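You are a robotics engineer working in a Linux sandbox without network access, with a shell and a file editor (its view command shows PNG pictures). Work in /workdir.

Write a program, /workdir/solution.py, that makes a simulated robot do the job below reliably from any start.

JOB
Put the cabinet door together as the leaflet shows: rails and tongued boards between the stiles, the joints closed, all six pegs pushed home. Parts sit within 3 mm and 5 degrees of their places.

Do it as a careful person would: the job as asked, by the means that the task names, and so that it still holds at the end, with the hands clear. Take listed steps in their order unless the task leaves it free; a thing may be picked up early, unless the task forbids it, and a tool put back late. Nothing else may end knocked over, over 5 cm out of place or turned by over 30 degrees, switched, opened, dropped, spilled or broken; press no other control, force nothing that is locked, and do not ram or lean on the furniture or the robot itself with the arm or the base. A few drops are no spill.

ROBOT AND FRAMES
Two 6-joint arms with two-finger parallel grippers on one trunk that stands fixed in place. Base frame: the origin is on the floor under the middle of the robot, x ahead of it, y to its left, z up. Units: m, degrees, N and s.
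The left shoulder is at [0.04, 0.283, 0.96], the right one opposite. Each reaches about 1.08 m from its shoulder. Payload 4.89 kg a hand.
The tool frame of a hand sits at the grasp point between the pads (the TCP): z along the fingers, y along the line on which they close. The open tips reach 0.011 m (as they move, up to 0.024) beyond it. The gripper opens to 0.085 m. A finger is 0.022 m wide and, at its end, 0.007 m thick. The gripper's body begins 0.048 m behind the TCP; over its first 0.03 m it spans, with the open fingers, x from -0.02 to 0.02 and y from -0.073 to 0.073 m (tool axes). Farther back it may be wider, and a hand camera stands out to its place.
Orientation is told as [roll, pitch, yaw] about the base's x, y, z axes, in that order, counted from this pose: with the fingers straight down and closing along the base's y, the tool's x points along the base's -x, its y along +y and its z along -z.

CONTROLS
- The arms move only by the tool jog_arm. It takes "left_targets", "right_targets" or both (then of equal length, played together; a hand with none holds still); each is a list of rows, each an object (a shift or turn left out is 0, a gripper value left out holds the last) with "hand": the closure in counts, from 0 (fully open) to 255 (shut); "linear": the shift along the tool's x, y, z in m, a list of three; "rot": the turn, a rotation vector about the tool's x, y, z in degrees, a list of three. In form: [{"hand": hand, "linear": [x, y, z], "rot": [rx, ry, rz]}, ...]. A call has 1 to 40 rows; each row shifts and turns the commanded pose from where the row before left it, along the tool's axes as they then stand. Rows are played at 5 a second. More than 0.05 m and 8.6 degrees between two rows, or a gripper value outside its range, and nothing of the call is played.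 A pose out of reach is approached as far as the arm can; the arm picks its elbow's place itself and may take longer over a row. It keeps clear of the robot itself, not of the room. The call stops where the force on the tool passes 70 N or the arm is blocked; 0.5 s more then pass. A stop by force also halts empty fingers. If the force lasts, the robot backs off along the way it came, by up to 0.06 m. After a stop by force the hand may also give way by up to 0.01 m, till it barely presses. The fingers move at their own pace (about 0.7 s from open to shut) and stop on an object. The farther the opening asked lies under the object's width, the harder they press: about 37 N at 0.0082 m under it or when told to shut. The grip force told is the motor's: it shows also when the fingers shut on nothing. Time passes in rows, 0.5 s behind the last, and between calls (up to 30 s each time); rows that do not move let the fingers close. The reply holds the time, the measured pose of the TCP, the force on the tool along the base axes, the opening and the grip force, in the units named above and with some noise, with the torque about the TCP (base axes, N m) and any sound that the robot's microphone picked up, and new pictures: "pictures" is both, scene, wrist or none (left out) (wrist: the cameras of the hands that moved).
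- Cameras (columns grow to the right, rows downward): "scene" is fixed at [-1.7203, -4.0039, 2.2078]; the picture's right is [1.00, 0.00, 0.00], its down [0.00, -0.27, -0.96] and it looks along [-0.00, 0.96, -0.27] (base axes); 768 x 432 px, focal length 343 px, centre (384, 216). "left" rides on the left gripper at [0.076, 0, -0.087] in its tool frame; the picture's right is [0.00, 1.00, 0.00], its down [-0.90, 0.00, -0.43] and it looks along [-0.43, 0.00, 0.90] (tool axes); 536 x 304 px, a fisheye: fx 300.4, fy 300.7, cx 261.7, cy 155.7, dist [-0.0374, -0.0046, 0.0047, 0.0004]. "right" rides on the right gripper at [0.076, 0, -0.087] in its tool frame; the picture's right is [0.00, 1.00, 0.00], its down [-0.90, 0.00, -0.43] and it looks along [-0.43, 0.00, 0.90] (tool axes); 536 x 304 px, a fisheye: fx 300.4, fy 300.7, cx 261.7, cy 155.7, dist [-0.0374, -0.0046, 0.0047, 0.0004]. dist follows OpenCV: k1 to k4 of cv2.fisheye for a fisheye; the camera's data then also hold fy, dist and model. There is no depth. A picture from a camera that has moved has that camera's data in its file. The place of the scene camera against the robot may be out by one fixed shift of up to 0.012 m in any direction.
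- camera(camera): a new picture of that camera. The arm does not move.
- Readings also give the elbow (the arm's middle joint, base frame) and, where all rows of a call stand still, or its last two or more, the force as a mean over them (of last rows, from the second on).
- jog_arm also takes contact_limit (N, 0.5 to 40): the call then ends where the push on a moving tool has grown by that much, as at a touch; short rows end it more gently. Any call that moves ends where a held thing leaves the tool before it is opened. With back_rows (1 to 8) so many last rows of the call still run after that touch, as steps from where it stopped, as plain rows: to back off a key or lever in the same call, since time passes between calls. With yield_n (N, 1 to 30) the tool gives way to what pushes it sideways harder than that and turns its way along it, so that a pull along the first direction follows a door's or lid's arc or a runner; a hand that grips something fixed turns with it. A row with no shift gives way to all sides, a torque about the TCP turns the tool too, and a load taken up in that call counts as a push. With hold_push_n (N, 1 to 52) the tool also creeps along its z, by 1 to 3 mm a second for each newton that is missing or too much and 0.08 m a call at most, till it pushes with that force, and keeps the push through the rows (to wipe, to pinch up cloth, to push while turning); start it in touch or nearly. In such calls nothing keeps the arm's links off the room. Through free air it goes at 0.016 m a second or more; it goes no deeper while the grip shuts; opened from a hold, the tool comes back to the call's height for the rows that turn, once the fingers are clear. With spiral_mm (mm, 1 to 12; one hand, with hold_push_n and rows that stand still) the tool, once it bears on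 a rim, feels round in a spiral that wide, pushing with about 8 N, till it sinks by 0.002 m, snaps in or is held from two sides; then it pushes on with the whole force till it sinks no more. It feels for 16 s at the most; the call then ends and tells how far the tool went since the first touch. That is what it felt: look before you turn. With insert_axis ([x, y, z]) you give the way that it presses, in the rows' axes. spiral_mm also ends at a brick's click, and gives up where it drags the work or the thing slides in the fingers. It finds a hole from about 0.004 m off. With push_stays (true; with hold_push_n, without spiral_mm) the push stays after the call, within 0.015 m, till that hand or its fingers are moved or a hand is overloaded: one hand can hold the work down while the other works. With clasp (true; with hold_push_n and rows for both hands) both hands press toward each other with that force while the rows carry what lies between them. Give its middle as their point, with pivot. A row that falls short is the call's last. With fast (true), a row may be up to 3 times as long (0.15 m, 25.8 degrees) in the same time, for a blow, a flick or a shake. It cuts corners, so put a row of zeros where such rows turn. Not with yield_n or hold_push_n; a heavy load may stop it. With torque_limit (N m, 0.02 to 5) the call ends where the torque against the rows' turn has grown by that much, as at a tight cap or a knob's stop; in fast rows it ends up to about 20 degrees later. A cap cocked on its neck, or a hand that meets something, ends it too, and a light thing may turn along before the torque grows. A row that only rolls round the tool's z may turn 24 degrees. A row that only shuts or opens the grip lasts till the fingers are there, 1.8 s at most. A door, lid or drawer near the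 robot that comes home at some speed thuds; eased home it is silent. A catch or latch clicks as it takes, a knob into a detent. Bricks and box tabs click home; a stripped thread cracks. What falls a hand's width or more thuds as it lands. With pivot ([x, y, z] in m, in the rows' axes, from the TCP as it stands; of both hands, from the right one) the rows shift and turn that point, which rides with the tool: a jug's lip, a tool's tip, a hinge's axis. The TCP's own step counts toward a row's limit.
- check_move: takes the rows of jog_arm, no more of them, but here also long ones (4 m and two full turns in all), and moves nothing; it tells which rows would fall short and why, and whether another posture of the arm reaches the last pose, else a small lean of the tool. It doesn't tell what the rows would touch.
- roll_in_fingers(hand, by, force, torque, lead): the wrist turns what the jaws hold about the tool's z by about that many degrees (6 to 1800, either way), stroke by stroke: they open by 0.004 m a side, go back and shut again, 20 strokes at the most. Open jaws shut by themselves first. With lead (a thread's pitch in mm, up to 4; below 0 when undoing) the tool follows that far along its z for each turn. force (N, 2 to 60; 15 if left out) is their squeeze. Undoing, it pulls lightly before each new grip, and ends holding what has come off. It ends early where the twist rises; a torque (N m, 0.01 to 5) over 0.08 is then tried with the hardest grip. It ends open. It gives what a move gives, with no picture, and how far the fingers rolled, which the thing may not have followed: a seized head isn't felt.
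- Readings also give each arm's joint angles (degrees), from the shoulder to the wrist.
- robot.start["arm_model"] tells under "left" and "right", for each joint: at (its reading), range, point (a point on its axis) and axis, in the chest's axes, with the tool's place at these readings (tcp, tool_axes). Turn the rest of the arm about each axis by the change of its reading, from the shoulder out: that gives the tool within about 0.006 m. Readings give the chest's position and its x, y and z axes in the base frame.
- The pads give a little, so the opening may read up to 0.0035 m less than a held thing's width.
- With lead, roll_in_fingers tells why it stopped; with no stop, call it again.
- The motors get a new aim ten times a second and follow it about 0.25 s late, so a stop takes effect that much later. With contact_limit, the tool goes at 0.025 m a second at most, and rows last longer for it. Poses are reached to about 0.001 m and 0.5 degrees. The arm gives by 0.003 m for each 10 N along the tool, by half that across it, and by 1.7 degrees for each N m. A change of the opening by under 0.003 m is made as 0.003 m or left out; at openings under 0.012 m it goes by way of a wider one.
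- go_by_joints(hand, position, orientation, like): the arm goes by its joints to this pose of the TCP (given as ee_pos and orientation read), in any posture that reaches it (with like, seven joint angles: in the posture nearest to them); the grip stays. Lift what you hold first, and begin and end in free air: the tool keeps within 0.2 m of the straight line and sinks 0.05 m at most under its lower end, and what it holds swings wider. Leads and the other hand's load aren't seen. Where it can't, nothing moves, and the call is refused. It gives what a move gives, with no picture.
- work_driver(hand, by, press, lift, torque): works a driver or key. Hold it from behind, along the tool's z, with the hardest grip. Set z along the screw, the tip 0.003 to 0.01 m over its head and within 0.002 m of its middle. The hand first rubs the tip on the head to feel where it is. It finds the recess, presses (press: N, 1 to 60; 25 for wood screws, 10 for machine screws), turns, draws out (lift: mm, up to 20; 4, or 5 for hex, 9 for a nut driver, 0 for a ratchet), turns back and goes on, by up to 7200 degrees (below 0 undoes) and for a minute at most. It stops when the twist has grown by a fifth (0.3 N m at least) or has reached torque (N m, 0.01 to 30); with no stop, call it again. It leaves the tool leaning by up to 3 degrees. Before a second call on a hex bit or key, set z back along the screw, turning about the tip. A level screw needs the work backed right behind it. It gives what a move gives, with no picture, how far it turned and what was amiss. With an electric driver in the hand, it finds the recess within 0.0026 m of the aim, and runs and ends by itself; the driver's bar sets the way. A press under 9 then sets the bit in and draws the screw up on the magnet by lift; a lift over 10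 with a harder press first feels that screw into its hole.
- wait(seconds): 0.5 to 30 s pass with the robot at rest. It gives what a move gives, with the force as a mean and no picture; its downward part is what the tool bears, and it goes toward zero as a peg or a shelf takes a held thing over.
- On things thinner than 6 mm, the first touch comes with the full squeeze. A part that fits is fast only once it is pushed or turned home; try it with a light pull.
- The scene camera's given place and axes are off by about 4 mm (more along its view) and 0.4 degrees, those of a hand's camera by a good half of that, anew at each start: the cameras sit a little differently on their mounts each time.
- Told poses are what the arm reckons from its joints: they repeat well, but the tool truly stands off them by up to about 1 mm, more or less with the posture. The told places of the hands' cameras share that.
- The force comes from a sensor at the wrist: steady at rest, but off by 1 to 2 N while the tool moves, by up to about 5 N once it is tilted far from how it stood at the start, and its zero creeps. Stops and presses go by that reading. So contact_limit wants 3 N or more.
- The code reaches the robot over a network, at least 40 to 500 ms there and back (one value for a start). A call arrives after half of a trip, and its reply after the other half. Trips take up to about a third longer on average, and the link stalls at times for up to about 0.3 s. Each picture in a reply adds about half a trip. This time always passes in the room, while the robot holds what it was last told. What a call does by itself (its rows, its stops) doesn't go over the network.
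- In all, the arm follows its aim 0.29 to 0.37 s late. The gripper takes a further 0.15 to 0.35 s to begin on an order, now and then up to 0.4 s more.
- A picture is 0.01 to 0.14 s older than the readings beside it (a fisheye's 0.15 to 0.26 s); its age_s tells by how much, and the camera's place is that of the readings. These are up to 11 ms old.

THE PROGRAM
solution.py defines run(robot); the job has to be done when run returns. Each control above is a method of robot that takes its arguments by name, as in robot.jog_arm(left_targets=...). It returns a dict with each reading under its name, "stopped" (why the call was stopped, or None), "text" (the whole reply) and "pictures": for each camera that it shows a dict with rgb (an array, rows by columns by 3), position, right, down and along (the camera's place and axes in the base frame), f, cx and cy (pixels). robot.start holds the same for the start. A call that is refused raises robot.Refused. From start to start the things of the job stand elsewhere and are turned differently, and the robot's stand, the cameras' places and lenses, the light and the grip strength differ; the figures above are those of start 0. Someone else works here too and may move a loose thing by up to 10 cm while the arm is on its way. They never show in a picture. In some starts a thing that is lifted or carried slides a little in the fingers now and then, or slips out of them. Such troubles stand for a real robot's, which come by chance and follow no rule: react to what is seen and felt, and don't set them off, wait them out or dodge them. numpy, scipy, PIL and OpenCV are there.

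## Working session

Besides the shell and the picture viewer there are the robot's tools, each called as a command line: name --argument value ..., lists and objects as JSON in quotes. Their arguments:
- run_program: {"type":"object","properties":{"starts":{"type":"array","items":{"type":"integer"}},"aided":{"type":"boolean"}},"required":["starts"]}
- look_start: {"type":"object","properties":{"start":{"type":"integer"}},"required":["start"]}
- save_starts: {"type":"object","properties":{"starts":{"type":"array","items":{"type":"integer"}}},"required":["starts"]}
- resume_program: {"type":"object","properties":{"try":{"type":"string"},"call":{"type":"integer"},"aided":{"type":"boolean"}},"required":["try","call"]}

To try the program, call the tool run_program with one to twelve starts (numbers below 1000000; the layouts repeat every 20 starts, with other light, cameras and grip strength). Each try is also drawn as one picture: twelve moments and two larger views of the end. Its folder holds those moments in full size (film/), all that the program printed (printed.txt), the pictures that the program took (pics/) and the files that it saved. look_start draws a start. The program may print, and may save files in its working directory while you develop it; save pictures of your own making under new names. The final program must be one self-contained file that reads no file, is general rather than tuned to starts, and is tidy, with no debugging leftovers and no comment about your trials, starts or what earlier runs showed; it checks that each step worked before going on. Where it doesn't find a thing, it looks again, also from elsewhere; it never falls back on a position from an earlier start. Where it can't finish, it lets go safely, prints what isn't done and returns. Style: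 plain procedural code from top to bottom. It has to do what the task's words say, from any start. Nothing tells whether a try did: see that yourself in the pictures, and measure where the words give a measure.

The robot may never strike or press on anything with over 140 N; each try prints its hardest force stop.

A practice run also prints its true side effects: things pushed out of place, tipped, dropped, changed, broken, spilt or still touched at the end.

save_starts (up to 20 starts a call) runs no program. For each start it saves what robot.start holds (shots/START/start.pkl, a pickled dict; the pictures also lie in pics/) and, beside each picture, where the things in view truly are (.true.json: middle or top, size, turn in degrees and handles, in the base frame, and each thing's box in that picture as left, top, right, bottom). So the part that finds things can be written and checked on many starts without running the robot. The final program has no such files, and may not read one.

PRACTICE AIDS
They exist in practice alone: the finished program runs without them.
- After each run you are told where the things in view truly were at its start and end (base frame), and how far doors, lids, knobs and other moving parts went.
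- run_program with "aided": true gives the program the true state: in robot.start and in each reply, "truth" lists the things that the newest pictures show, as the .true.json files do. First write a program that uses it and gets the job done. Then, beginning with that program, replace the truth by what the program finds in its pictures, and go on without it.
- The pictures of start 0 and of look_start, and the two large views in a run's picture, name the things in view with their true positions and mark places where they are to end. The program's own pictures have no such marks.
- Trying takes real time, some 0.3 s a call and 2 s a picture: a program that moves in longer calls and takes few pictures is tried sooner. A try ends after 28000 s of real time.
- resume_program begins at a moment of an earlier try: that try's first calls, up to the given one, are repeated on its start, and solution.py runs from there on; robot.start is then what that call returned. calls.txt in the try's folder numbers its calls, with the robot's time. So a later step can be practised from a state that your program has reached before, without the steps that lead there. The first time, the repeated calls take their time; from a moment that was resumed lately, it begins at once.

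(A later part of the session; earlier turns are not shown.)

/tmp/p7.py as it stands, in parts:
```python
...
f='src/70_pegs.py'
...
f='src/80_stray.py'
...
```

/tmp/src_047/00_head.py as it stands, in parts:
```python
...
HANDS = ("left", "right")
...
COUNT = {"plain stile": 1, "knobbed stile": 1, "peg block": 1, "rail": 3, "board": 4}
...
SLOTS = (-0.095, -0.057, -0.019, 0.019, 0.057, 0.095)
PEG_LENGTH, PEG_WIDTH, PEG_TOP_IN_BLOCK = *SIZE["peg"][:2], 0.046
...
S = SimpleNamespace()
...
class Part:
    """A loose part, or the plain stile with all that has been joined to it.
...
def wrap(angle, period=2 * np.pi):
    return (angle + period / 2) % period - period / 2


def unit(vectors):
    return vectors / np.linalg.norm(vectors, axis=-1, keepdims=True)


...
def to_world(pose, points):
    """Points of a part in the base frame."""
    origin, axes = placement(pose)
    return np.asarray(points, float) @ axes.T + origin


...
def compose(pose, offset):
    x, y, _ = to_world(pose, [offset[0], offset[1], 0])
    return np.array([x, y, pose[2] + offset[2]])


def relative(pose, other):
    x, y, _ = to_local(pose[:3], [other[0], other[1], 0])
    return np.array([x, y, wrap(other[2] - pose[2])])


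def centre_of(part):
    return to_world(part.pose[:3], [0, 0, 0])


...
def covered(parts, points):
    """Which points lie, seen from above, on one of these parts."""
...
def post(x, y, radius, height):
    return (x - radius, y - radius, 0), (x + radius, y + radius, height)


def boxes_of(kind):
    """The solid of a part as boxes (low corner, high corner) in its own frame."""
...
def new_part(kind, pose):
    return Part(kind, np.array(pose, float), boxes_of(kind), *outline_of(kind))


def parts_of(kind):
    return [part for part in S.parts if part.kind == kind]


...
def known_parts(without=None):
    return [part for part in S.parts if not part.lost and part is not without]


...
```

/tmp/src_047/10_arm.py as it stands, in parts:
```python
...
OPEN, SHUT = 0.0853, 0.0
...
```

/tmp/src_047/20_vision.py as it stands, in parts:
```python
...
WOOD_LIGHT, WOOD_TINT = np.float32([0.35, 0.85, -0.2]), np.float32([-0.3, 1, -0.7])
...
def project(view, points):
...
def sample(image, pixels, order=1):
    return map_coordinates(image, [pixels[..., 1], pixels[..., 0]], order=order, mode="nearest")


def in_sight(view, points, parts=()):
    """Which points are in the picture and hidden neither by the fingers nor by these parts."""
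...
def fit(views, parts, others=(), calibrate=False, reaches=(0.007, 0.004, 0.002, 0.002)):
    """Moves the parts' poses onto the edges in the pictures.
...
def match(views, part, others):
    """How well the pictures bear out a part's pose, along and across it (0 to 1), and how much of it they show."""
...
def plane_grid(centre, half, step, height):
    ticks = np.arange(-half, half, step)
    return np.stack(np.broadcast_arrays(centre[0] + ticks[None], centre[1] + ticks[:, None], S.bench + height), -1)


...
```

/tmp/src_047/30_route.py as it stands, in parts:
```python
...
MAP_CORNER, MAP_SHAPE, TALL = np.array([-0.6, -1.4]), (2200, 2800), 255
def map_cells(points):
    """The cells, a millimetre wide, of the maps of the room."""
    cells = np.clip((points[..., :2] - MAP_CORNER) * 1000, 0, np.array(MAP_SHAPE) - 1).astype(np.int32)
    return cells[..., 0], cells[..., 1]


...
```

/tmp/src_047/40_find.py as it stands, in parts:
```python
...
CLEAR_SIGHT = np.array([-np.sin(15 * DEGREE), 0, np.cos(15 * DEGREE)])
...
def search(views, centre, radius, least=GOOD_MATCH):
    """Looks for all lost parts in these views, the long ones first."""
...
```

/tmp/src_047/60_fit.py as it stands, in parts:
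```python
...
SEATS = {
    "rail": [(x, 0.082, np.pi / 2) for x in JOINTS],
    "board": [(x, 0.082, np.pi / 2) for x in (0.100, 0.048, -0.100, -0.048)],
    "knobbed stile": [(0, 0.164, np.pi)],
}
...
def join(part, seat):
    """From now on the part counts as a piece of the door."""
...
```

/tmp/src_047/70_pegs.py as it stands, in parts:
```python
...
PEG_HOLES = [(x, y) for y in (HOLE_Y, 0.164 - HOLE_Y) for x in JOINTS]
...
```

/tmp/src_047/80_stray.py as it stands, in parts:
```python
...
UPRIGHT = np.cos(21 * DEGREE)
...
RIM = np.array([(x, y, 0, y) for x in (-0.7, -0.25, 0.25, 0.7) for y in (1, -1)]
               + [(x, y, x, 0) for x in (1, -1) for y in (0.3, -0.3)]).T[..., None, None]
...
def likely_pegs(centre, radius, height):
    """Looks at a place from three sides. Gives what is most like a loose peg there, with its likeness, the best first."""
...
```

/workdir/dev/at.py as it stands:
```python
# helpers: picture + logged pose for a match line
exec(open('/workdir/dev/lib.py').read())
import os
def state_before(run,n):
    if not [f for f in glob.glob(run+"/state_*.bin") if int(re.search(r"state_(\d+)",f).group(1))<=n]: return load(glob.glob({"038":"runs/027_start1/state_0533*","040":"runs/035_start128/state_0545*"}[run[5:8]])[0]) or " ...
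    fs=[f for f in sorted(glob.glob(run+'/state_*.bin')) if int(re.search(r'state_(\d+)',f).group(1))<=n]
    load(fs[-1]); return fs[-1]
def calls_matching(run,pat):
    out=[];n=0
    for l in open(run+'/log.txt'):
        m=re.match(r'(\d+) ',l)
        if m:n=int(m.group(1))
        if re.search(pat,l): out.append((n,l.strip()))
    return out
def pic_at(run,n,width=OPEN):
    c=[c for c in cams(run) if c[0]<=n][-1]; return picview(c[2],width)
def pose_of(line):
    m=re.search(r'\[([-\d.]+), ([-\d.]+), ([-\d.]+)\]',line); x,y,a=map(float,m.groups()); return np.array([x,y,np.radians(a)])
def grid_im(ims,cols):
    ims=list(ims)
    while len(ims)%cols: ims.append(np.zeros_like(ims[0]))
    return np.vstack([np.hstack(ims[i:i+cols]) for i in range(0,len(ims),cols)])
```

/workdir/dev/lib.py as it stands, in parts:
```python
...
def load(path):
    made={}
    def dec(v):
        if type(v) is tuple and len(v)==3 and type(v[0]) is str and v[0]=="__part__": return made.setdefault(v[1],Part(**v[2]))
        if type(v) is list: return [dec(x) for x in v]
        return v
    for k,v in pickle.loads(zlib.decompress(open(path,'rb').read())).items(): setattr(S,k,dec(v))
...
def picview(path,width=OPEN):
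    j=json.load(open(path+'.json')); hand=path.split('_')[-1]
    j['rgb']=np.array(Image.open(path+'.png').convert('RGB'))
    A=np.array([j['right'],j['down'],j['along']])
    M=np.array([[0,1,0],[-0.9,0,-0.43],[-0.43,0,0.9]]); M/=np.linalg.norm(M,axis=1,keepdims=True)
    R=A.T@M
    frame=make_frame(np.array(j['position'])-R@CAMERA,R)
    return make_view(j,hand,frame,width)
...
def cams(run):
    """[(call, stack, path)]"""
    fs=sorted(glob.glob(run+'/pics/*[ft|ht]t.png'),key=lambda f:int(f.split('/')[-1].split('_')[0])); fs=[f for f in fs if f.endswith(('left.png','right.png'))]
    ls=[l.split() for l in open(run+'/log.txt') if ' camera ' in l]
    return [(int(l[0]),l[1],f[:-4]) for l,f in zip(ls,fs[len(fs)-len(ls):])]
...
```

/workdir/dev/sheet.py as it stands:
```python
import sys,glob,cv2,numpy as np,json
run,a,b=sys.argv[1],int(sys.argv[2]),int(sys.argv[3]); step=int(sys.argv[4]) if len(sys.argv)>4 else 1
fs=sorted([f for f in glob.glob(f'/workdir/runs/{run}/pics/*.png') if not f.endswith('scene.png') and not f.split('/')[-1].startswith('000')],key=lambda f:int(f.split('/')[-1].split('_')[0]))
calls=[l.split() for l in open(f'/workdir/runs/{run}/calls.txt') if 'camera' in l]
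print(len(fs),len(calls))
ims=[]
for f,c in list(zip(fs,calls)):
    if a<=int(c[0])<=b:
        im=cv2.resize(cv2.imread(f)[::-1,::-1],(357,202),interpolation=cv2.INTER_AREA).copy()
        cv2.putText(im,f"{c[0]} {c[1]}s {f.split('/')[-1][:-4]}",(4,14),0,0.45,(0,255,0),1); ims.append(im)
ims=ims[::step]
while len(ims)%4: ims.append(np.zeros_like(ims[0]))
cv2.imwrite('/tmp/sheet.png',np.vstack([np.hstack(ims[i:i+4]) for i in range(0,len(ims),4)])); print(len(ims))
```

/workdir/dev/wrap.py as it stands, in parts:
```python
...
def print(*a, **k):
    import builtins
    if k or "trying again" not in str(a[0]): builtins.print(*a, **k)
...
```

View /workdir/runs/047_start209/film.png

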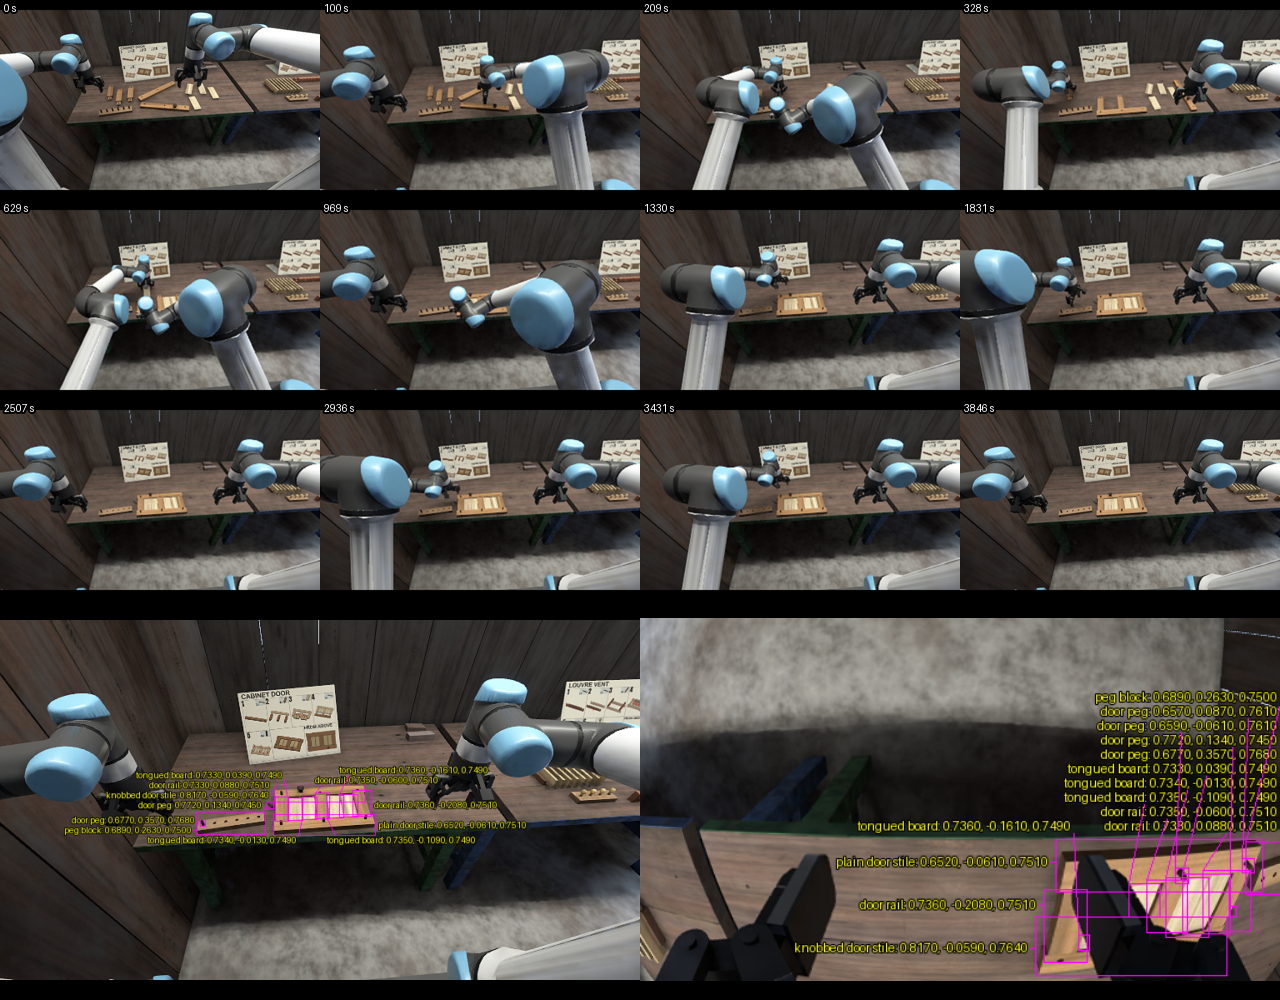

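```bash
cd /workdir && cat > /tmp/m202c.py <<'E'
exec(open('/workdir/dev/lib.py').read())
S.mount,P=pickle.load(open('/tmp/m202.pk','rb')); S.bench=0.74
pose=np.array([0.6475,-0.1215,np.radians(-91.7584)])
for c,w in ((505,OPEN),(507,OPEN),(514,OPEN),(518,0.044)):
    v=[picview(P[c],w)]
    S.door=new_part('plain stile',pose); S.parts=[S.door]
    for kind in ('rail','board'):
        for s in SEATS[kind]:
            p=new_part(kind,(0,0,0)); S.parts.append(p); join(p,s)
    k=new_part('knobbed stile',compose(pose,(0.002,0.164+0.041,np.pi))); S.parts.append(k)
    fit(v,[k],[S.door]); fit(v,[S.door],[k])
    print(c,v[0].position,'stile',(relative(pose,k.pose)-SEATS['knobbed stile'][0])*[1e3,1e3,57.3],match(v,k,S.parts),'door',relative(pose,S.door.pose)*[1e3,1e3,57.3],match(v,S.door,S.parts))
E
python3 /tmp/m202c.py; grep -h "seat_error.*knobbed" runs/03[05]_*/log.txt runs/04[3-6]_*/log.txt | awk '{print $7,$9,$11}' | tr '\n' ';' | cut -c1-2500; echo; awk '/fit_part_knobbed/{f=1} f' runs/046_start102/log.txt | grep -E "slide|press|seat_err|tenons|grip " | head -24 | cut -c1-220
```

```text
505 [ 0.8465 -0.2317  0.9257] stile [ 1.4675 40.8689 -0.1665] (np.float64(0.9914529914529915), 0.458955223880597) door [-0.1172  0.274  -0.0478] (np.float64(0.9827586206896551), 0.40036563071297987)
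507 [ 0.6772 -0.1236  0.978 ] stile [ 1.9971 40.97   -0.1044] (np.float64(1.0), 0.4962686567164179) door [-0.0326  0.0906  0.0007] (np.float64(0.9953271028037384), 0.7659963436928702)
514 [ 0.8475 -0.2398  0.9258] stile [ 1.3874 40.8369 -0.1724] (np.float64(0.9833333333333333), 0.4701492537313433) door [-0.2085  0.2186 -0.0497] (np.float64(0.9777777777777777), 0.41681901279707495)
518 [ 0.8477 -0.2396  0.8501] stile [ 0.8287 41.5359 -0.1316] (np.float64(1.0), 0.16044776119402984) door [0.     0.0449 0.1871] (np.float64(1.0), 0.0)
475.1 6.7 92.87;0.1 41.2 -0.29;0.0 14.8 -0.19;-0.2 0.8 0.03;-0.1 -0.1 -0.07;469.2 80.6 -89.49;0.6 41.0 -0.26;0.2 -0.1 -0.13;445.7 -7.1 91.37;446.0 -9.9 91.09;446.0 -9.5 91.35;446.4 -9.7 91.46;446.5 -9.0 91.49;447.7 -8.9 91.42;448.3 -9.9 91.09;448.3 -9.6 90.98;471.3 14.7 94.66;0.4 39.0 -0.18;0.5 0.2 -0.19;538.0 -22.2 90.82;-1.1 40.0 0.14;0.3 -0.4 -0.14;473.0 -8.4 91.42;-0.2 39.9 -0.26;0.3 -0.3 -0.07;471.3 -5.5 91.21;-0.7 40.6 -0.08;-1.0 19.5 -0.59;-1.4 1.0 0.33;0.0 -0.1 -0.11;454.1 -3.8 91.60;-0.3 40.3 -0.09;-0.0 -0.1 -0.02;465.9 -16.6 90.45;-0.1 40.5 0.33;0.3 -0.3 -0.07;489.0 -6.8 91.11;0.7 39.7 -0.11;0.2 -0.5 -0.07;465.3 -15.6 90.35;1.0 38.5 0.12;0.3 0.2 0.01;454.0 -7.5 90.83;0.6 40.1 -0.20;0.4 -0.3 -0.04;467.9 95.7 -75.71;-1.1 39.7 0.14;-0.3 -0.5 0.05;469.8 -42.0 87.41;-1.1 40.7 0.19;0.2 -0.5 -0.12;481.8 -29.9 89.66;380.4 -8.7 59.31;0.9 38.8 -0.34;-0.2 -0.2 -0.04;471.8 -9.9 90.88;1.2 40.3 -0.29;0.2 -0.4 -0.05;510.7 -14.6 90.47;-0.9 40.1 0.10;-2.7 17.1 0.79;-0.1 0.1 -0.38;0.1 -0.1 -0.21;443.2 -1.1 91.70;0.4 40.6 0.07;0.2 -0.1 0.06;474.0 -13.0 90.50;-0.2 38.2 -0.25;0.3 -0.4 -0.15;537.5 -27.0 90.12;-2.6 40.1 -0.10;0.5 -0.5 -0.13;465.4 -6.8 -88.63;-0.4 40.9 -0.18;0.5 0.0 -0.03;462.9 -2.3 91.19;0.1 39.9 -0.05;0.4 0.0 -0.09;

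     seat_error fit_part knobbed stile 0 side 443.2 out -1.1 turn 91.70
     match grip knobbed stile [0.7987, -0.569, 179.6351] 1.00 0.17 (0.3 -1.0 -0.4)
     grip knobbed stile right in tool mm [ 0.1 -0.1  0. ] deg [ 0.2  -0.3  -0.26]
     tenons -0.3/0.3 0.2/-0.0 0.2/0.4 door [ 1.9  0.5 -1.9]
     seat_error fit_part knobbed stile 0 side 0.4 out 40.6 turn 0.07
     match grip knobbed stile [0.8561, -0.1274, 87.9481] 1.00 0.00 (0.6 -0.1 -0.1)
     grip knobbed stile right in tool mm [-0.2  0.1  0. ] deg [-0.1   0.3  -0.15]
598 t=1275 attempt>fit_part>feed>slide R 9 {'contact_limit': 25} [0.8299, -0.1633, 0.7645] [-0.5, 0.3, 87.6] F [13.9, 0.2, 1.0] w 0.0441 g33 ('oF', [-10.6, 0.9, 1.7], 0.7621) 
601 t=1281 fit_part>press>take_positions>stand_back L 8  [0.6026, -0.1553, 0.8368] [-0.1, -26.9, -1.9] F [-0.9, 1.8, -1.3] w 0.0705   
605 t=1294 press>take_positions>close_in>set_fingers L 1  [0.6052, -0.1195, 0.8363] [0.1, -20.2, -2.2] F [-0.9, 0.9, 0.1] w 0.0705   
606 t=1298 fit_part>press>take_positions>close_in L 15 {'contact_limit': 7} [0.6052, -0.1196, 0.762] [0.2, -20.2, -2.2] F [-0.4, 1.3, 0.1] w 0.0705   
607 t=1300 attempt>fit_part>press>take_positions L 3  [0.6148, -0.1197, 0.7611] [0.2, -20.1, -2.1] F [-4.6, -0.1, 0.7] w 0.0705   
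608 t=1301 fit_part>press>close_in>set_fingers R 1  [0.8865, -0.1286, 0.8408] [-0.2, 0.0, -1.9] F [-0.7, -0.4, 0.8] w 0.0165  ('oF', [-4.6, 0.1, 0.6], 0.7611) 
609 t=1304 attempt>fit_part>press>close_in R 15 {'contact_limit': 7} [0.8873, -0.1288, 0.7663] [-0.2, -0.1, -1.9] F [-0.5, -0.1, 0.9] w 0.0165  ('oF', [-4.0, -0.2, 0.5], 0.761) 
610 t=1306 attempt>attempt>fit_part>press R 5  [0.8682, -0.1287, 0.7644] [-0.1, -0.6, -2.2] F [9.9, 0.1, -0.1] w 0.0168  ('oF', [-6.9, 0.2, 0.9], 0.7608) 
611 t=1308 attempt>attempt>fit_part>press R 5  [0.8478, -0.1278, 0.7636] [-0.1, -0.5, -1.9] F [14.0, -0.4, 1.3] w 0.0168  ('oF', [-9.4, 1.1, 1.5], 0.7608) 
612 t=1310 attempt>attempt>fit_part>press R 5  [0.834, -0.1301, 0.7645] [-0.1, -1.6, -2.1] F [43.1, -1.8, -0.8] w 0.0168  ('oF', [-44.3, 4.6, 6.3], 0.7605) 
613 t=1312 attempt>attempt>fit_part>press R 2  [0.8324, -0.13, 0.7639] [-0.1, -1.9, -2.1] F [55.4, -2.7, 3.4] w 0.0168  ('oF', [-47.7, 2.3, 6.8], 0.7604) 
614 t=1315 attempt>attempt>fit_part>press R 12  [0.8614, -0.1281, 0.8401] [-0.2, -0.1, -1.9] F [-0.5, -0.8, 0.6] w 0.0165   
     tenons 0.0/-0.0 0.2/0.0 -0.1/-0.0 door [ 2.6  2.  -2.1]
     seat_error fit_part knobbed stile 0 side 0.2 out -0.1 turn 0.06
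     tenons -0.5/-0.0 0.5/0.3 -0.0/-0.0 door [ 2.6  1.9 -2.1]
636 t=1356 press_peg>travel>follow>follow R 5  [0.6643, 0.0261, 0.8257] [-0.4, 0.0, 36.7] F [-0.8, -0.7, 0.8] w 0.0 g27  
637 t=1359 attempt>set_peg>press_peg>press_peg R 15 {'contact_limit': 4} [0.665, 0.0261, 0.809] [0.0, -0.3, 36.7] F [-0.7, -0.3, 1.9] w 0.0 g22  ["stopped in row 12 (right hand): the force on the tool changed by as much 
```

```bash
cd /workdir && awk '$2>1050 && $2<1500 && /camera/' runs/047_start209/calls.txt | awk '{printf "%s:%s ",$1,$2}'; python3 dev/sheet.py 047_start209 590 690
```

```text
523:1069.9 530:1085.3 549:1118.4 556:1131.3 575:1163.2 584:1183.7 587:1191.4 589:1195.2 591:1199.0 593:1210.9 595:1214.6 597:1218.5 600:1226.7 602:1230.5 604:1234.3 607:1242.0 609:1245.7 611:1249.5 613:1261.2 615:1265.1 617:1268.8 620:1277.3 622:1281.1 624:1284.9 627:1293.3 629:1297.1 631:1300.9 633:1313.0 635:1316.8 637:1320.5 639:1326.7 641:1330.4 643:1334.2 646:1342.4 648:1346.2 650:1350.0 652:1362.2 654:1366.0 656:1369.9 658:1376.2 660:1380.0 662:1383.7 664:1390.1 666:1393.8 668:1397.6 670:1409.8 672:1413.5 674:1417.3 676:1423.4 678:1427.2 680:1431.0 683:1438.6 685:1442.4 687:1446.2 689:1458.3 691:1462.0 693:1465.8 695:1472.1 697:1475.9 699:1479.6 701:1486.0 703:1489.7 705:1493.5 566 566
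48
```

```bash
cd /workdir && python3 - <<'E'
import glob,cv2,numpy as np
run='/workdir/runs/047_start209'
fs=sorted([f for f in glob.glob(run+'/pics/*.png') if not f.endswith('scene.png') and not f.split('/')[-1].startswith('000')],key=lambda f:int(f.split('/')[-1].split('_')[0]))
calls=[int(l.split()[0]) for l in open(run+'/calls.txt') if 'camera' in l]
P=dict(zip(calls,fs))
ims=[]
for c in (575,584,587,589,591,593,595,597,600):
    im=cv2.imread(P[c])[::-1,::-1].copy(); cv2.putText(im,str(c)+P[c][-10:-4],(4,14),0,0.5,(0,255,0),1); ims.append(im)
cv2.imwrite('/tmp/a.png',np.vstack([np.hstack(ims[i:i+3]) for i in (0,3,6)]))
E
```

```text
(no output)
```

View /tmp/a.png

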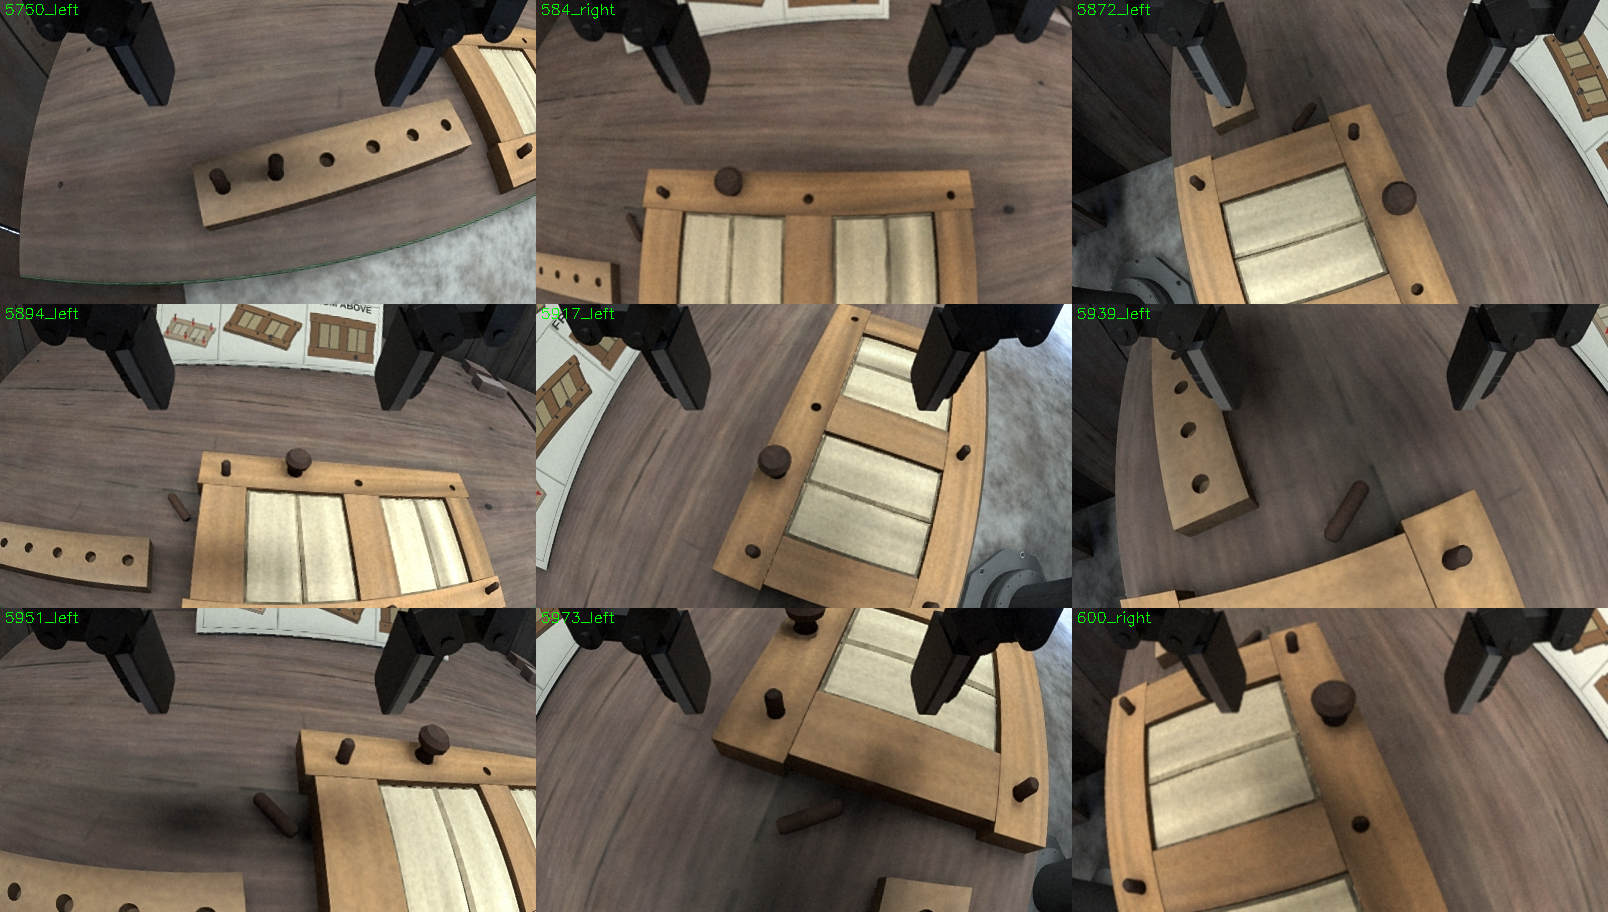

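```bash
cd /workdir && cat > dev/off.py <<'E'
# offline state for a run of the final file
exec(open('/workdir/dev/lib.py').read())
def pics_of(run):
    run='/workdir/runs/'+run
    fs=sorted([f[:-4] for f in glob.glob(run+'/pics/*.png') if not f.endswith('scene.png') and not f.split('/')[-1].startswith('000')],key=lambda f:int(f.split('/')[-1].split('_')[0]))
    return dict(zip([int(l.split()[0]) for l in open(run+'/calls.txt') if 'camera' in l],fs))
def calibrate_run(run):
    P=pics_of(run); S.bench=0.74; S.mount={h:np.zeros(6) for h in HANDS}; S.obstacles=np.zeros(MAP_SHAPE,np.uint8)
    S.parts=[new_part(k,(0,0,0)) for k in COUNT for _ in range(COUNT[k])]
    for p in S.parts:p.lost=True
    S.door=S.parts[0]; views=[picview(P[c]) for c in list(P)[:14]]
    search(views[:8],np.array([0.82,-0.05,0.74]),0.65,least=0.1)
    fit(views[:8],known_parts(),calibrate=True,reaches=(0.007,0.005,0.004,0.003,0.002))
    fit(views,known_parts(),calibrate=True,reaches=(0.004,0.003,0.002,0.002))
    return P
def whole_door(pose,kinds=tuple(SEATS)):
    S.door=new_part('plain stile',pose); S.parts=[S.door]+parts_of('peg block')
    for kind in kinds:
        for s in SEATS[kind]:
            p=new_part(kind,(0,0,0)); S.parts.append(p); join(p,s)
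E
cat > /tmp/p209.py <<'E'
exec(open('/workdir/dev/off.py').read())
P=calibrate_run('047_start209'); whole_door((0.652,-0.061,np.radians(-89.3)))
fit([picview(P[c]) for c in (587,589,591)],[S.door]); print(S.door.pose)
for h in PEG_HOLES[:4]: S.door.boxes.append(post(*h,0.006,0.039))
b=parts_of('peg block')[0]; print(b.pose); b.boxes=b.boxes[:1]+[b.boxes[-1] if abs(wrap(b.pose[2]-1.7))<1 else b.boxes[1]]
pickle.dump((S.mount,[vars(p) for p in S.parts],P),open('/tmp/p209.pk','wb'))
cs=[c for c in P if c>=587]
import itertools
i=0
while i<len(cs)-2 and i<75:
    vs=[picview(P[c]) for c in cs[i:i+3]]
    if not (cs[i+1]-cs[i]<=3 and cs[i+2]-cs[i+1]<=3): i+=1; continue
    h=vs[0].told_position[2]-0.74
    v=vs[0]; ray=v.axes.T@np.array([0,1,0]) 
    fr=None
    A=v.told_axes; M=np.array([[0,1,0],[-0.9,0,-0.43],[-0.43,0,0.9]]); M=M/np.linalg.norm(M,axis=1,keepdims=True); ray=(A.T@M)@CLEAR_SIGHT
    centre=v.told_position-ray*h/ray[2]
    views_around=lambda c,hh:vs
    o=likely_pegs(centre,0.17 if h>0.24 else 0.02,h)
    print(cs[i],'h %.2f'%h,centre[:2].round(2),[('%.2f'%l,p[:3].round(3).tolist(),'%.1f'%p[5]) for l,p in o[:2]])
    i+=3
E
python3 /tmp/p209.py
```

```text
[ 0.653  -0.0615 -1.5596]
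[0.6884 0.2622 1.6894]
587 h 0.27 [0.78 0.03] [('0.83', [0.772, 0.133, 0.745], '-0.1'), ('0.66', [0.803, -0.054, 0.773], '0.7')]
593 h 0.17 [0.77 0.14] [('0.66', [0.772, 0.134, 0.744], '0.1'), ('0.63', [0.774, 0.116, 0.759], '0.4')]
600 h 0.19 [ 0.81 -0.05] [('0.64', [0.8, -0.049, 0.763], '0.0'), ('0.52', [0.809, -0.057, 0.776], '1.0')]
607 h 0.27 [0.72 0.06] [('0.77', [0.773, 0.133, 0.744], '-0.0'), ('0.65', [0.8, -0.047, 0.763], '0.0')]
613 h 0.16 [0.77 0.14] [('0.68', [0.774, 0.116, 0.758], '0.4'), ('0.65', [0.772, 0.134, 0.743], '0.1')]
620 h 0.18 [ 0.8  -0.04] [('0.65', [0.8, -0.049, 0.763], '0.0'), ('0.54', [0.809, -0.061, 0.778], '1.0')]
627 h 0.27 [0.97 0.06] [('0.65', [0.842, 0.06, 0.762], '1.0'), ('0.64', [0.842, 0.073, 0.762], '1.0')]
633 h 0.18 [0.84 0.07] [('0.38', [0.842, 0.088, 0.762], '-0.1'), ('0.37', [0.842, 0.06, 0.765], '0.1')]
639 h 0.18 [0.85 0.08] [('0.40', [0.843, 0.097, 0.762], '-0.1'), ('0.38', [0.842, 0.084, 0.764], '-0.1')]
646 h 0.27 [ 0.72 -0.2 ] [('0.63', [0.799, -0.073, 0.762], '0.0'), ('0.59', [0.689, -0.089, 0.772], '0.7')]
652 h 0.18 [ 0.8  -0.07] [('0.63', [0.8, -0.071, 0.763], '0.0'), ('0.60', [0.801, -0.049, 0.763], '-0.0')]
658 h 0.19 [ 0.69 -0.08] [('0.56', [0.692, -0.082, 0.763], '-0.0'), ('0.53', [0.679, -0.085, 0.776], '1.0')]
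664 h 0.27 [ 0.97 -0.2 ] [('0.71', [0.844, -0.145, 0.766], '0.6'), ('0.71', [0.844, -0.19, 0.764], '0.6')]
670 h 0.18 [ 0.85 -0.21] [('0.42', [0.844, -0.204, 0.764], '-0.1'), ('0.41', [0.827, -0.207, 0.766], '0.2')]
676 h 0.19 [ 0.85 -0.14] [('0.43', [0.843, -0.148, 0.765], '0.1'), ('0.41', [0.844, -0.15, 0.765], '0.0')]
683 h 0.27 [0.72 0.33] [('0.63', [0.689, 0.213, 0.772], '0.8'), ('0.60', [0.699, 0.18, 0.773], '0.7')]
689 h 0.19 [0.69 0.22] [('0.57', [0.694, 0.204, 0.772], '1.0'), ('0.57', [0.69, 0.245, 0.775], '1.0')]
695 h 0.19 [0.7  0.19] [('0.60', [0.699, 0.172, 0.772], '1.0'), ('0.59', [0.695, 0.208, 0.774], '1.0')]
701 h 0.27 [0.97 0.33] [('0.53', [1.051, 0.243, 0.763], '1.0'), ('0.51', [1.129, 0.255, 0.743], '-0.1')]
708 h 0.27 [ 0.72 -0.47] [('0.53', [0.783, -0.31, 0.752], '0.6'), ('0.45', [0.792, -0.294, 0.742], '-0.1')]
714 h 0.17 [ 0.79 -0.31] [('0.58', [0.793, -0.301, 0.754], '1.0'), ('0.52', [0.793, -0.292, 0.741], '-0.0')]
720 h 0.27 [ 0.97 -0.47] [('0.49', [0.999, -0.46, 0.755], '0.9'), ('0.44', [0.802, -0.314, 0.755], '0.7')]
726 h 0.30 [ 0.95 -0.47] [('0.43', [0.994, -0.457, 0.756], '0.9'), ('0.35', [0.996, -0.445, 0.747], '0.3')]
733 h 0.27 [0.78 0.03] [('0.74', [0.772, 0.134, 0.744], '0.0'), ('0.69', [0.761, 0.119, 0.768], '1.0')]
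739 h 0.16 [0.77 0.13] [('0.60', [0.782, 0.142, 0.743], '-0.2'), ('0.59', [0.758, 0.116, 0.763], '0.1')]
```

```bash
cd /workdir && cat > /tmp/col.py <<'E'
exec(open('/workdir/dev/off.py').read())
seen=set()
for run in sorted(glob.glob('/workdir/runs/*'))[::-1]:
    st=int(run.split('start')[-1])
    fs=sorted(glob.glob(run+'/state_*_set_peg*.bin'))
    if st in seen or not fs: continue
    try:
        load(fs[0]); n=int(re.search(r'state_(\d+)',fs[0]).group(1))
        c=[c for c in cams(run) if c[0]>n and 'draw_peg' in c[1]][0]; v=picview(c[2])
        b=parts_of('peg block')[0]; b.boxes=boxes_of('peg block')
        pts=to_world(b.pose,[(x,0,z) for x in SLOTS for z in (0.028,0.033,0.038)]); pts=pts[in_sight(v,pts)]
        g=plane_grid(centre_of(b),0.15,0.005,0).reshape(-1,3); g=g[in_sight(v,g,S.parts)&~covered(S.parts,g)&(S.off_bench[map_cells(g)]==0)]
        w=to_world(b.pose,[(x,y,0.02) for x in SLOTS for y in (-0.016,0.016)]); w=w[in_sight(v,w,[b])]
        col=lambda p: np.median(np.stack([sample(v.rgb[...,k],project(v,p)) for k in range(3)],-1),0)
        a,bb,ww=col(pts),col(g),col(w); f=lambda c:np.array([np.log(c@WOOD_LIGHT+10),np.log((c[0]+10)/(c[1]+10)),np.log((c[0]+10)/(c[2]+10))])
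        seen.add(st); print(st,'peg',a.round(),'bench',bb.round(),'d',(f(a)-f(bb)).round(2),'wood d',(f(a)-f(ww)).round(2))
    except Exception as e: pass
E
python3 /tmp/col.py
```

```text
119 peg [37. 24. 19.] bench [104.  86.  77.] d [-0.96  0.13  0.19] wood d [-1.33  0.09  0.02]
116 peg [34. 24. 21.] bench [112.  96.  91.] d [-1.08  0.11  0.17] wood d [-1.31  0.04 -0.05]
111 peg [39. 23. 17.] bench [107.  80.  66.] d [-0.93  0.11  0.15] wood d [-1.3   0.07 -0.01]
110 peg [33. 20. 15.] bench [97. 77. 65.] d [-0.99  0.14  0.18] wood d [-1.32  0.08 -0.02]
102 peg [40. 27. 25.] bench [115.  97.  87.] d [-1.    0.15  0.1 ] wood d [-1.32  0.06 -0.13]
109 peg [24. 16. 13.] bench [79. 67. 60.] d [-1.03  0.11  0.15] wood d [-1.16  0.04 -0.08]
107 peg [29. 20. 19.] bench [92. 79. 71.] d [-1.06  0.14  0.06] wood d [-1.29  0.04 -0.19]
104 peg [39. 27. 23.] bench [107.  90.  82.] d [-0.93  0.13  0.17] wood d [-1.24  0.08 -0.01]
100 peg [44. 31. 24.] bench [87. 72. 63.] d [-0.64  0.09  0.18] wood d [-0.73  0.02 -0.04]
128 peg [62. 43. 34.] bench [143. 117.  98.] d [-0.82  0.11  0.14] wood d [-1.13  0.09 -0.01]
1 peg [39. 25. 22.] bench [124. 100.  90.] d [-1.08  0.14  0.15] wood d [-1.39  0.09 -0.03]
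126 peg [32. 21. 17.] bench [93. 76. 67.] d [-0.97  0.12  0.13] wood d [-1.22  0.06 -0.05]
125 peg [34. 24. 21.] bench [100.  85.  76.] d [-0.98  0.11  0.11] wood d [-1.07  0.04 -0.11]
123 peg [33. 22. 17.] bench [103.  86.  74.] d [-1.04  0.13  0.18] wood d [-1.28  0.06 -0.05]
121 peg [32. 21. 15.] bench [101.  81.  69.] d [-1.02  0.11  0.18] wood d [-1.38  0.05 -0.01]
117 peg [35. 23. 17.] bench [107.  86.  73.] d [-1.03  0.12  0.18] wood d [-1.32  0.08 -0.01]
114 peg [36. 24. 19.] bench [106.  87.  75.] d [-1.01  0.13  0.14] wood d [-1.26  0.09 -0.03]
113 peg [26. 18. 14.] bench [84. 72. 64.] d [-1.03  0.14  0.15] wood d [-1.35  0.05 -0.07]
118 peg [32. 19. 14.] bench [99. 77. 65.] d [-1.03  0.15  0.19] wood d [-1.33  0.09 -0.01]
115 peg [26. 17. 14.] bench [92. 73. 63.] d [-1.1   0.1   0.09] wood d [-1.25  0.04 -0.12]
112 peg [38. 25. 19.] bench [95. 78. 67.] d [-0.87  0.16  0.19] wood d [-1.16  0.09  0.01]
105 peg [32. 20. 15.] bench [93. 76. 64.] d [-0.99  0.16  0.19] wood d [-1.11  0.07 -0.04]
103 peg [34. 26. 22.] bench [111. 100.  91.] d [-1.06  0.11  0.14] wood d [-1.34  0.05 -0.07]
```

```bash
cd /workdir && grep -c "PEG 0" runs/*/log.txt | grep -v ":0"; grep -h "PEG 0" runs/041_start128/log.txt runs/044_start100/log.txt | cut -c1-170 | head -40
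```

```text
runs/038_start1/log.txt:9
runs/040_start128/log.txt:22
runs/041_start128/log.txt:42
runs/044_start100/log.txt:8
     PEG 0.17 0.84 [ 0.89   0.262  0.745  0.185  0.98  -0.077] [([0.891, 0.263, 0.745], 90)] next 0.72
     PEG 0.02 0.87 [ 0.89   0.262  0.745  0.178  0.984 -0.026] [([0.891, 0.263, 0.745], 90)] next 0.24
     PEG 0.17 0.85 [ 0.89   0.262  0.745  0.184  0.981 -0.056] [([0.891, 0.263, 0.745], 90)] next 0.72
     PEG 0.02 0.87 [ 0.89   0.263  0.744  0.173  0.984 -0.033] [([0.891, 0.263, 0.745], 90)] next 0.24
     PEG 0.17 0.91 [ 0.75  -0.312  0.757 -0.012 -0.008  1.   ] [([0.75, -0.312, 0.758], 180)] next 0.57
     PEG 0.02 0.95 [ 0.75  -0.312  0.759 -0.007 -0.001  1.   ] [([0.75, -0.312, 0.758], 180)] next 0.00
     PEG 0.17 0.92 [ 0.889  0.256  0.745  0.191  0.979 -0.064] [([0.889, 0.256, 0.745], 90)] next 0.67
     PEG 0.02 0.95 [ 0.889  0.256  0.745  0.19   0.981 -0.041] [([0.889, 0.256, 0.745], 90)] next 0.00
     PEG 0.17 0.91 [ 0.716  0.327  0.743 -0.249  0.965 -0.084] [([0.716, 0.327, 0.745], 90)] next 0.62
     PEG 0.02 0.92 [ 0.716  0.327  0.744 -0.236  0.966 -0.1  ] [([0.716, 0.327, 0.745], 90)] next 0.44
     PEG 0.17 0.92 [ 0.89   0.262  0.745  0.001  0.998 -0.056] [([0.891, 0.262, 0.745], 90)] next 0.64
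     PEG 0.02 0.94 [ 0.89   0.262  0.745 -0.012  0.999 -0.04 ] [([0.891, 0.262, 0.745], 90)] next 0.27
     PEG 0.17 0.95 [ 0.75  -0.313  0.758 -0.022 -0.009  1.   ] [([0.75, -0.313, 0.758], 180)] next 0.55
     PEG 0.02 0.97 [ 0.75  -0.313  0.759 -0.016 -0.004  1.   ] [([0.75, -0.313, 0.758], 180)] next 0.00
     PEG 0.17 0.87 [ 0.89   0.26   0.745  0.224  0.973 -0.062] [([0.891, 0.261, 0.745], 90)] next 0.69
     PEG 0.02 0.88 [ 0.891  0.261  0.744  0.207  0.978 -0.013] [([0.891, 0.261, 0.745], 90)] next 0.00
     PEG 0.17 0.69 [ 0.754 -0.209  0.743  0.023  0.999 -0.042] [([0.754, -0.21, 0.745], 90)] next 0.61
     PEG 0.02 0.73 [ 0.754 -0.209  0.744  0.021  1.    -0.016] [([0.754, -0.21, 0.745], 90)] next 0.43
     PEG 0.17 0.91 [ 0.75  -0.314  0.758 -0.017  0.001  1.   ] [([0.75, -0.314, 0.758], 180)] next 0.55
     PEG 0.02 0.96 [ 0.75  -0.314  0.759 -0.005  0.002  1.   ] [([0.75, -0.314, 0.758], 180)] next 0.00
     PEG 0.17 0.88 [ 0.887  0.257  0.745  0.11   0.993 -0.04 ] [([0.887, 0.257, 0.745], 90)] next 0.64
     PEG 0.02 0.91 [ 0.887  0.257  0.744  0.115  0.993 -0.038] [([0.887, 0.257, 0.745], 90)] next 0.27
     PEG 0.17 0.96 [ 0.78  -0.043  0.762 -0.971  0.238  0.028] [([0.78, -0.044, 0.763], 90)] next 0.55
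     PEG 0.02 0.98 [ 0.78  -0.043  0.762 -0.969  0.246  0.009] [([0.78, -0.044, 0.763], 90)] next 0.00
     PEG 0.17 0.84 [ 0.749 -0.314  0.743  0.005  0.998 -0.068] [([0.749, -0.314, 0.745], 90)] next 0.58
     PEG 0.02 0.91 [ 0.749 -0.314  0.744  0.005  0.999 -0.032] [([0.749, -0.314, 0.745], 90)] next 0.00
     PEG 0.17 0.91 [ 0.75  -0.314  0.758 -0.019  0.     1.   ] [([0.75, -0.314, 0.758], 0)] next 0.56
     PEG 0.02 0.96 [ 0.75  -0.314  0.759 -0.011 -0.008  1.   ] [([0.75, -0.314, 0.758], 0)] next 0.00
     PEG 0.17 0.88 [ 0.892  0.257  0.745  0.359  0.928 -0.096] [([0.893, 0.257, 0.745], 90)] next 0.66
     PEG 0.02 0.91 [ 0.892  0.257  0.744  0.353  0.935 -0.031] [([0.893, 0.257, 0.745], 90)] next 0.00
     PEG 0.17 0.86 [ 0.892  0.257  0.745  0.352  0.935 -0.047] [([0.893, 0.257, 0.745], 90)] next 0.71
     PEG 0.02 0.89 [ 0.893  0.257  0.744  0.354  0.935 -0.021] [([0.893, 0.257, 0.745], 90)] next 0.00
     PEG 0.17 0.94 [ 0.889  0.263  0.759 -0.019 -0.007  1.   ] [([0.89, 0.263, 0.758], 180)] next 0.69
     PEG 0.02 0.97 [ 0.889  0.263  0.76  -0.014 -0.003  1.   ] [([0.89, 0.263, 0.758], 180)] next 0.00
     PEG 0.17 0.83 [ 0.891  0.258  0.745  0.385  0.921 -0.06 ] [([0.891, 0.258, 0.745], 90)] next 0.75
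     PEG 0.02 0.84 [ 0.891  0.258  0.745  0.391  0.92  -0.021] [([0.891, 0.258, 0.745], 90)] next 0.00
     PEG 0.17 0.97 [ 0.826  0.095  0.766 -0.178  0.957  0.228] [([0.827, 0.095, 0.765], 81)] next 0.52
     PEG 0.02 0.93 [ 0.826  0.095  0.766 -0.241  0.857  0.456] [([0.827, 0.095, 0.765], 81)] next 0.32
     PEG 0.17 0.83 [ 0.888  0.25   0.745  0.03   0.995 -0.091] [([0.889, 0.25, 0.745], 90)] next 0.67
     PEG 0.02 0.84 [ 0.888  0.25   0.745 -0.016  0.998  0.06 ] [([0.889, 0.25, 0.745], 90)] next 0.27
```

```bash
cd /workdir && cat > /tmp/mk.py <<'E'
exec(open('/workdir/dev/off.py').read())
import copy
cases=[]
def centre_h(v):
    M=np.array([[0,1,0],[-0.9,0,-0.43],[-0.43,0,0.9]]); M=M/np.linalg.norm(M,axis=1,keepdims=True); ray=(v.told_axes.T@M)@CLEAR_SIGHT
    h=v.told_position[2]-0.74; return v.told_position-ray*h/ray[2],h
S.bench=0.74; S.mount,ps,P=pickle.load(open('/tmp/p209.pk','rb'))
for c in (587,593,600,607,613,627,646,652,664,683,689,695,708,714,733,739):
    cs=[k for k in P if k>=c][:3]; ce,h=centre_h(picview(P[c]))
    cases.append(('209_%d'%c,[P[k] for k in cs],S.mount,ps,0.74,ce,0.17 if h>0.24 else 0.02,[np.array([0.772,0.134,0.745])]))
for run in ('041_start128','044_start100'):
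    run='/workdir/runs/'+run; cm=cams(run)
    for i,(n,l) in enumerate(calls_matching(run,'PEG 0')):
        if run.endswith('128') and i%6>=2 and i not in (16,17,36,37): continue
        state_before(run,n); vs=[c[2] for c in cm if c[0]<=n][-3:]
        m=re.search(r'\(\[([-\d.]+), ([-\d.]+), ([-\d.]+)\]',l)
        if not m: print(l); continue
        t=np.array(list(map(float,m.groups()))); r=float(l.split()[1]); ce,h=centre_h(picview(vs[0]))
        if 'peg' not in state_before(run,n): print('?')
        cases.append((run[-3:]+'_%d'%n,vs,S.mount,[vars(p) for p in S.parts],S.bench,ce if r>0.1 else t,r,[t]))
pickle.dump(cases,open('/tmp/pegcases.pk','wb')); print(len(cases))
E
python3 /tmp/mk.py
cat > /tmp/pv.py <<'E'
exec(open('/workdir/dev/off.py').read())
K,SC,PEN=map(float,sys.argv[1:4])
def peg_likeness(views, heights, pegs, margin):
    total, count, middles, axes = 0, 0, pegs[:, :3], unit(pegs[:, 3:])
    for view in views:
        if not hasattr(view,'pg'):
            b=np.log(cv2.GaussianBlur(view.rgb,(0,0),1.0)+10); view.pg=np.log(view.light+10)-K*(b[...,0]-b[...,1])
        rays = unit(middles - view.position)
        across = unit(np.cross(axes, rays))
        along = np.cross(rays, across)
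        half = sum(size * np.abs(np.sum(axes * way, 1, keepdims=True)) for size, way in ((PEG_LENGTH / 2, along), (0.004, rays)))
        rim = middles + RIM[0] * half * along + RIM[1] * PEG_WIDTH / 2 * across
        out = margin * (RIM[2] * along + RIM[3] * across)
        inner, outer = (sample(view.pg, project(view, points)) for points in (rim - out, rim + out))
        seen = in_sight(view, middles, known_parts()) & (S.bench + heights[map_cells(rim + out)] / 1000 < middles[:, 2] + 0.004)
        e=np.tanh((outer - inner) / SC)
        e=1-(1-e)**(1+PEN) if PEN>=0 else e
        total, count = total + np.sum(seen * e, 0), count + seen.sum(0)
    ends = middles + np.array([-0.014, 0.014])[:, None, None] * axes
    possible = (np.abs(axes[:, 2]) > UPRIGHT) | (ends[..., 2] > S.bench + heights[map_cells(ends)] / 1000).all(0)
    return possible * total / np.maximum(count, 20)
out=[]
for name,vs,S.mount,ps,S.bench,ce,r,ts in pickle.load(open('/tmp/pegcases.pk','rb')):
    S.parts=[Part(**p) for p in ps]; S.obstacles=np.zeros(MAP_SHAPE,np.uint8); views=[picview(v) for v in vs]
    views_around=lambda c,h:views
    o=likely_pegs(ce,r,0); d=[np.linalg.norm(p[:3]-ts[0]) for l,p in o]
    t=max([l for (l,p),x in zip(o,d) if x<0.005]+[0]); f=max([(l,tuple(p[:3].round(3).tolist())) for (l,p),x in zip(o,d) if x>0.014]+[(0,())])
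    out.append((name,r,t,f[0]))
    if len(sys.argv)>4: print(name,r,'%.2f %.2f'%(t,f[0]),f[1],'%.1f'%(1000*min(d)))
for r in (0.17,0.02):
    print(sys.argv[1:4],r,'true',' '.join('%.2f'%x for x in sorted(t for n,rr,t,f in out if rr==r and t>0)),'| false',' '.join('%.2f'%x for x in sorted([f for n,rr,t,f in out if rr==r])[::-1][:8]))
E
(OMP_NUM_THREADS=1 python3 /tmp/pv.py 0 0.3 0 > /tmp/o1; OMP_NUM_THREADS=1 python3 /tmp/pv.py 3 0.3 1 > /tmp/o3) & (OMP_NUM_THREADS=1 python3 /tmp/pv.py 3 0.3 0 v > /tmp/o2;  OMP_NUM_THREADS=1 python3 /tmp/pv.py 5 0.4 0 > /tmp/o4) ; wait; cat /tmp/o[1-4]
```

```text
Traceback (most recent call last):
  File "/tmp/mk.py", line 13, in <module>
    for i,(n,l) in enumerate(calls_matching(run,'PEG 0')):
                             ^^^^^^^^^^^^^^
NameError: name 'calls_matching' is not defined
Traceback (most recent call last):
  File "/tmp/pv.py", line 23, in <module>
    for name,vs,S.mount,ps,S.bench,ce,r,ts in pickle.load(open('/tmp/pegcases.pk','rb')):
                                                          ~~~~^^^^^^^^^^^^^^^^^^^^^^^^^
FileNotFoundError: [Errno 2] No such file or directory: '/tmp/pegcases.pk'
Traceback (most recent call last):
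  File "/tmp/pv.py", line 23, in <module>
    for name,vs,S.mount,ps,S.bench,ce,r,ts in pickle.load(open('/tmp/pegcases.pk','rb')):
                                                          ~~~~^^^^^^^^^^^^^^^^^^^^^^^^^
FileNotFoundError: [Errno 2] No such file or directory: '/tmp/pegcases.pk'
Traceback (most recent call last):
  File "/tmp/pv.py", line 23, in <module>
    for name,vs,S.mount,ps,S.bench,ce,r,ts in pickle.load(open('/tmp/pegcases.pk','rb')):
                                                          ~~~~^^^^^^^^^^^^^^^^^^^^^^^^^
FileNotFoundError: [Errno 2] No such file or directory: '/tmp/pegcases.pk'
Traceback (most recent call last):
  File "/tmp/pv.py", line 23, in <module>
    for name,vs,S.mount,ps,S.bench,ce,r,ts in pickle.load(open('/tmp/pegcases.pk','rb')):
                                                          ~~~~^^^^^^^^^^^^^^^^^^^^^^^^^
FileNotFoundError: [Errno 2] No such file or directory: '/tmp/pegcases.pk'
```

```bash
cd /workdir && sed -i "s#dev/lib.py#dev/at.py#" dev/off.py && python3 /tmp/mk.py && { (OMP_NUM_THREADS=1 python3 /tmp/pv.py 0 0.3 0 > /tmp/o1; OMP_NUM_THREADS=1 python3 /tmp/pv.py 3 0.3 1 > /tmp/o3) & (OMP_NUM_THREADS=1 python3 /tmp/pv.py 3 0.3 0 v > /tmp/o2;  OMP_NUM_THREADS=1 python3 /tmp/pv.py 5 0.4 0 > /tmp/o4) ; wait; cat /tmp/o[1-4]; }
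```

```text
Traceback (most recent call last):
  File "/tmp/mk.py", line 15, in <module>
    state_before(run,n); vs=[c[2] for c in cm if c[0]<=n][-3:]
    ~~~~~~~~~~~~^^^^^^^
  File "<string>", line 5, in state_before
KeyError: 'dir'
```

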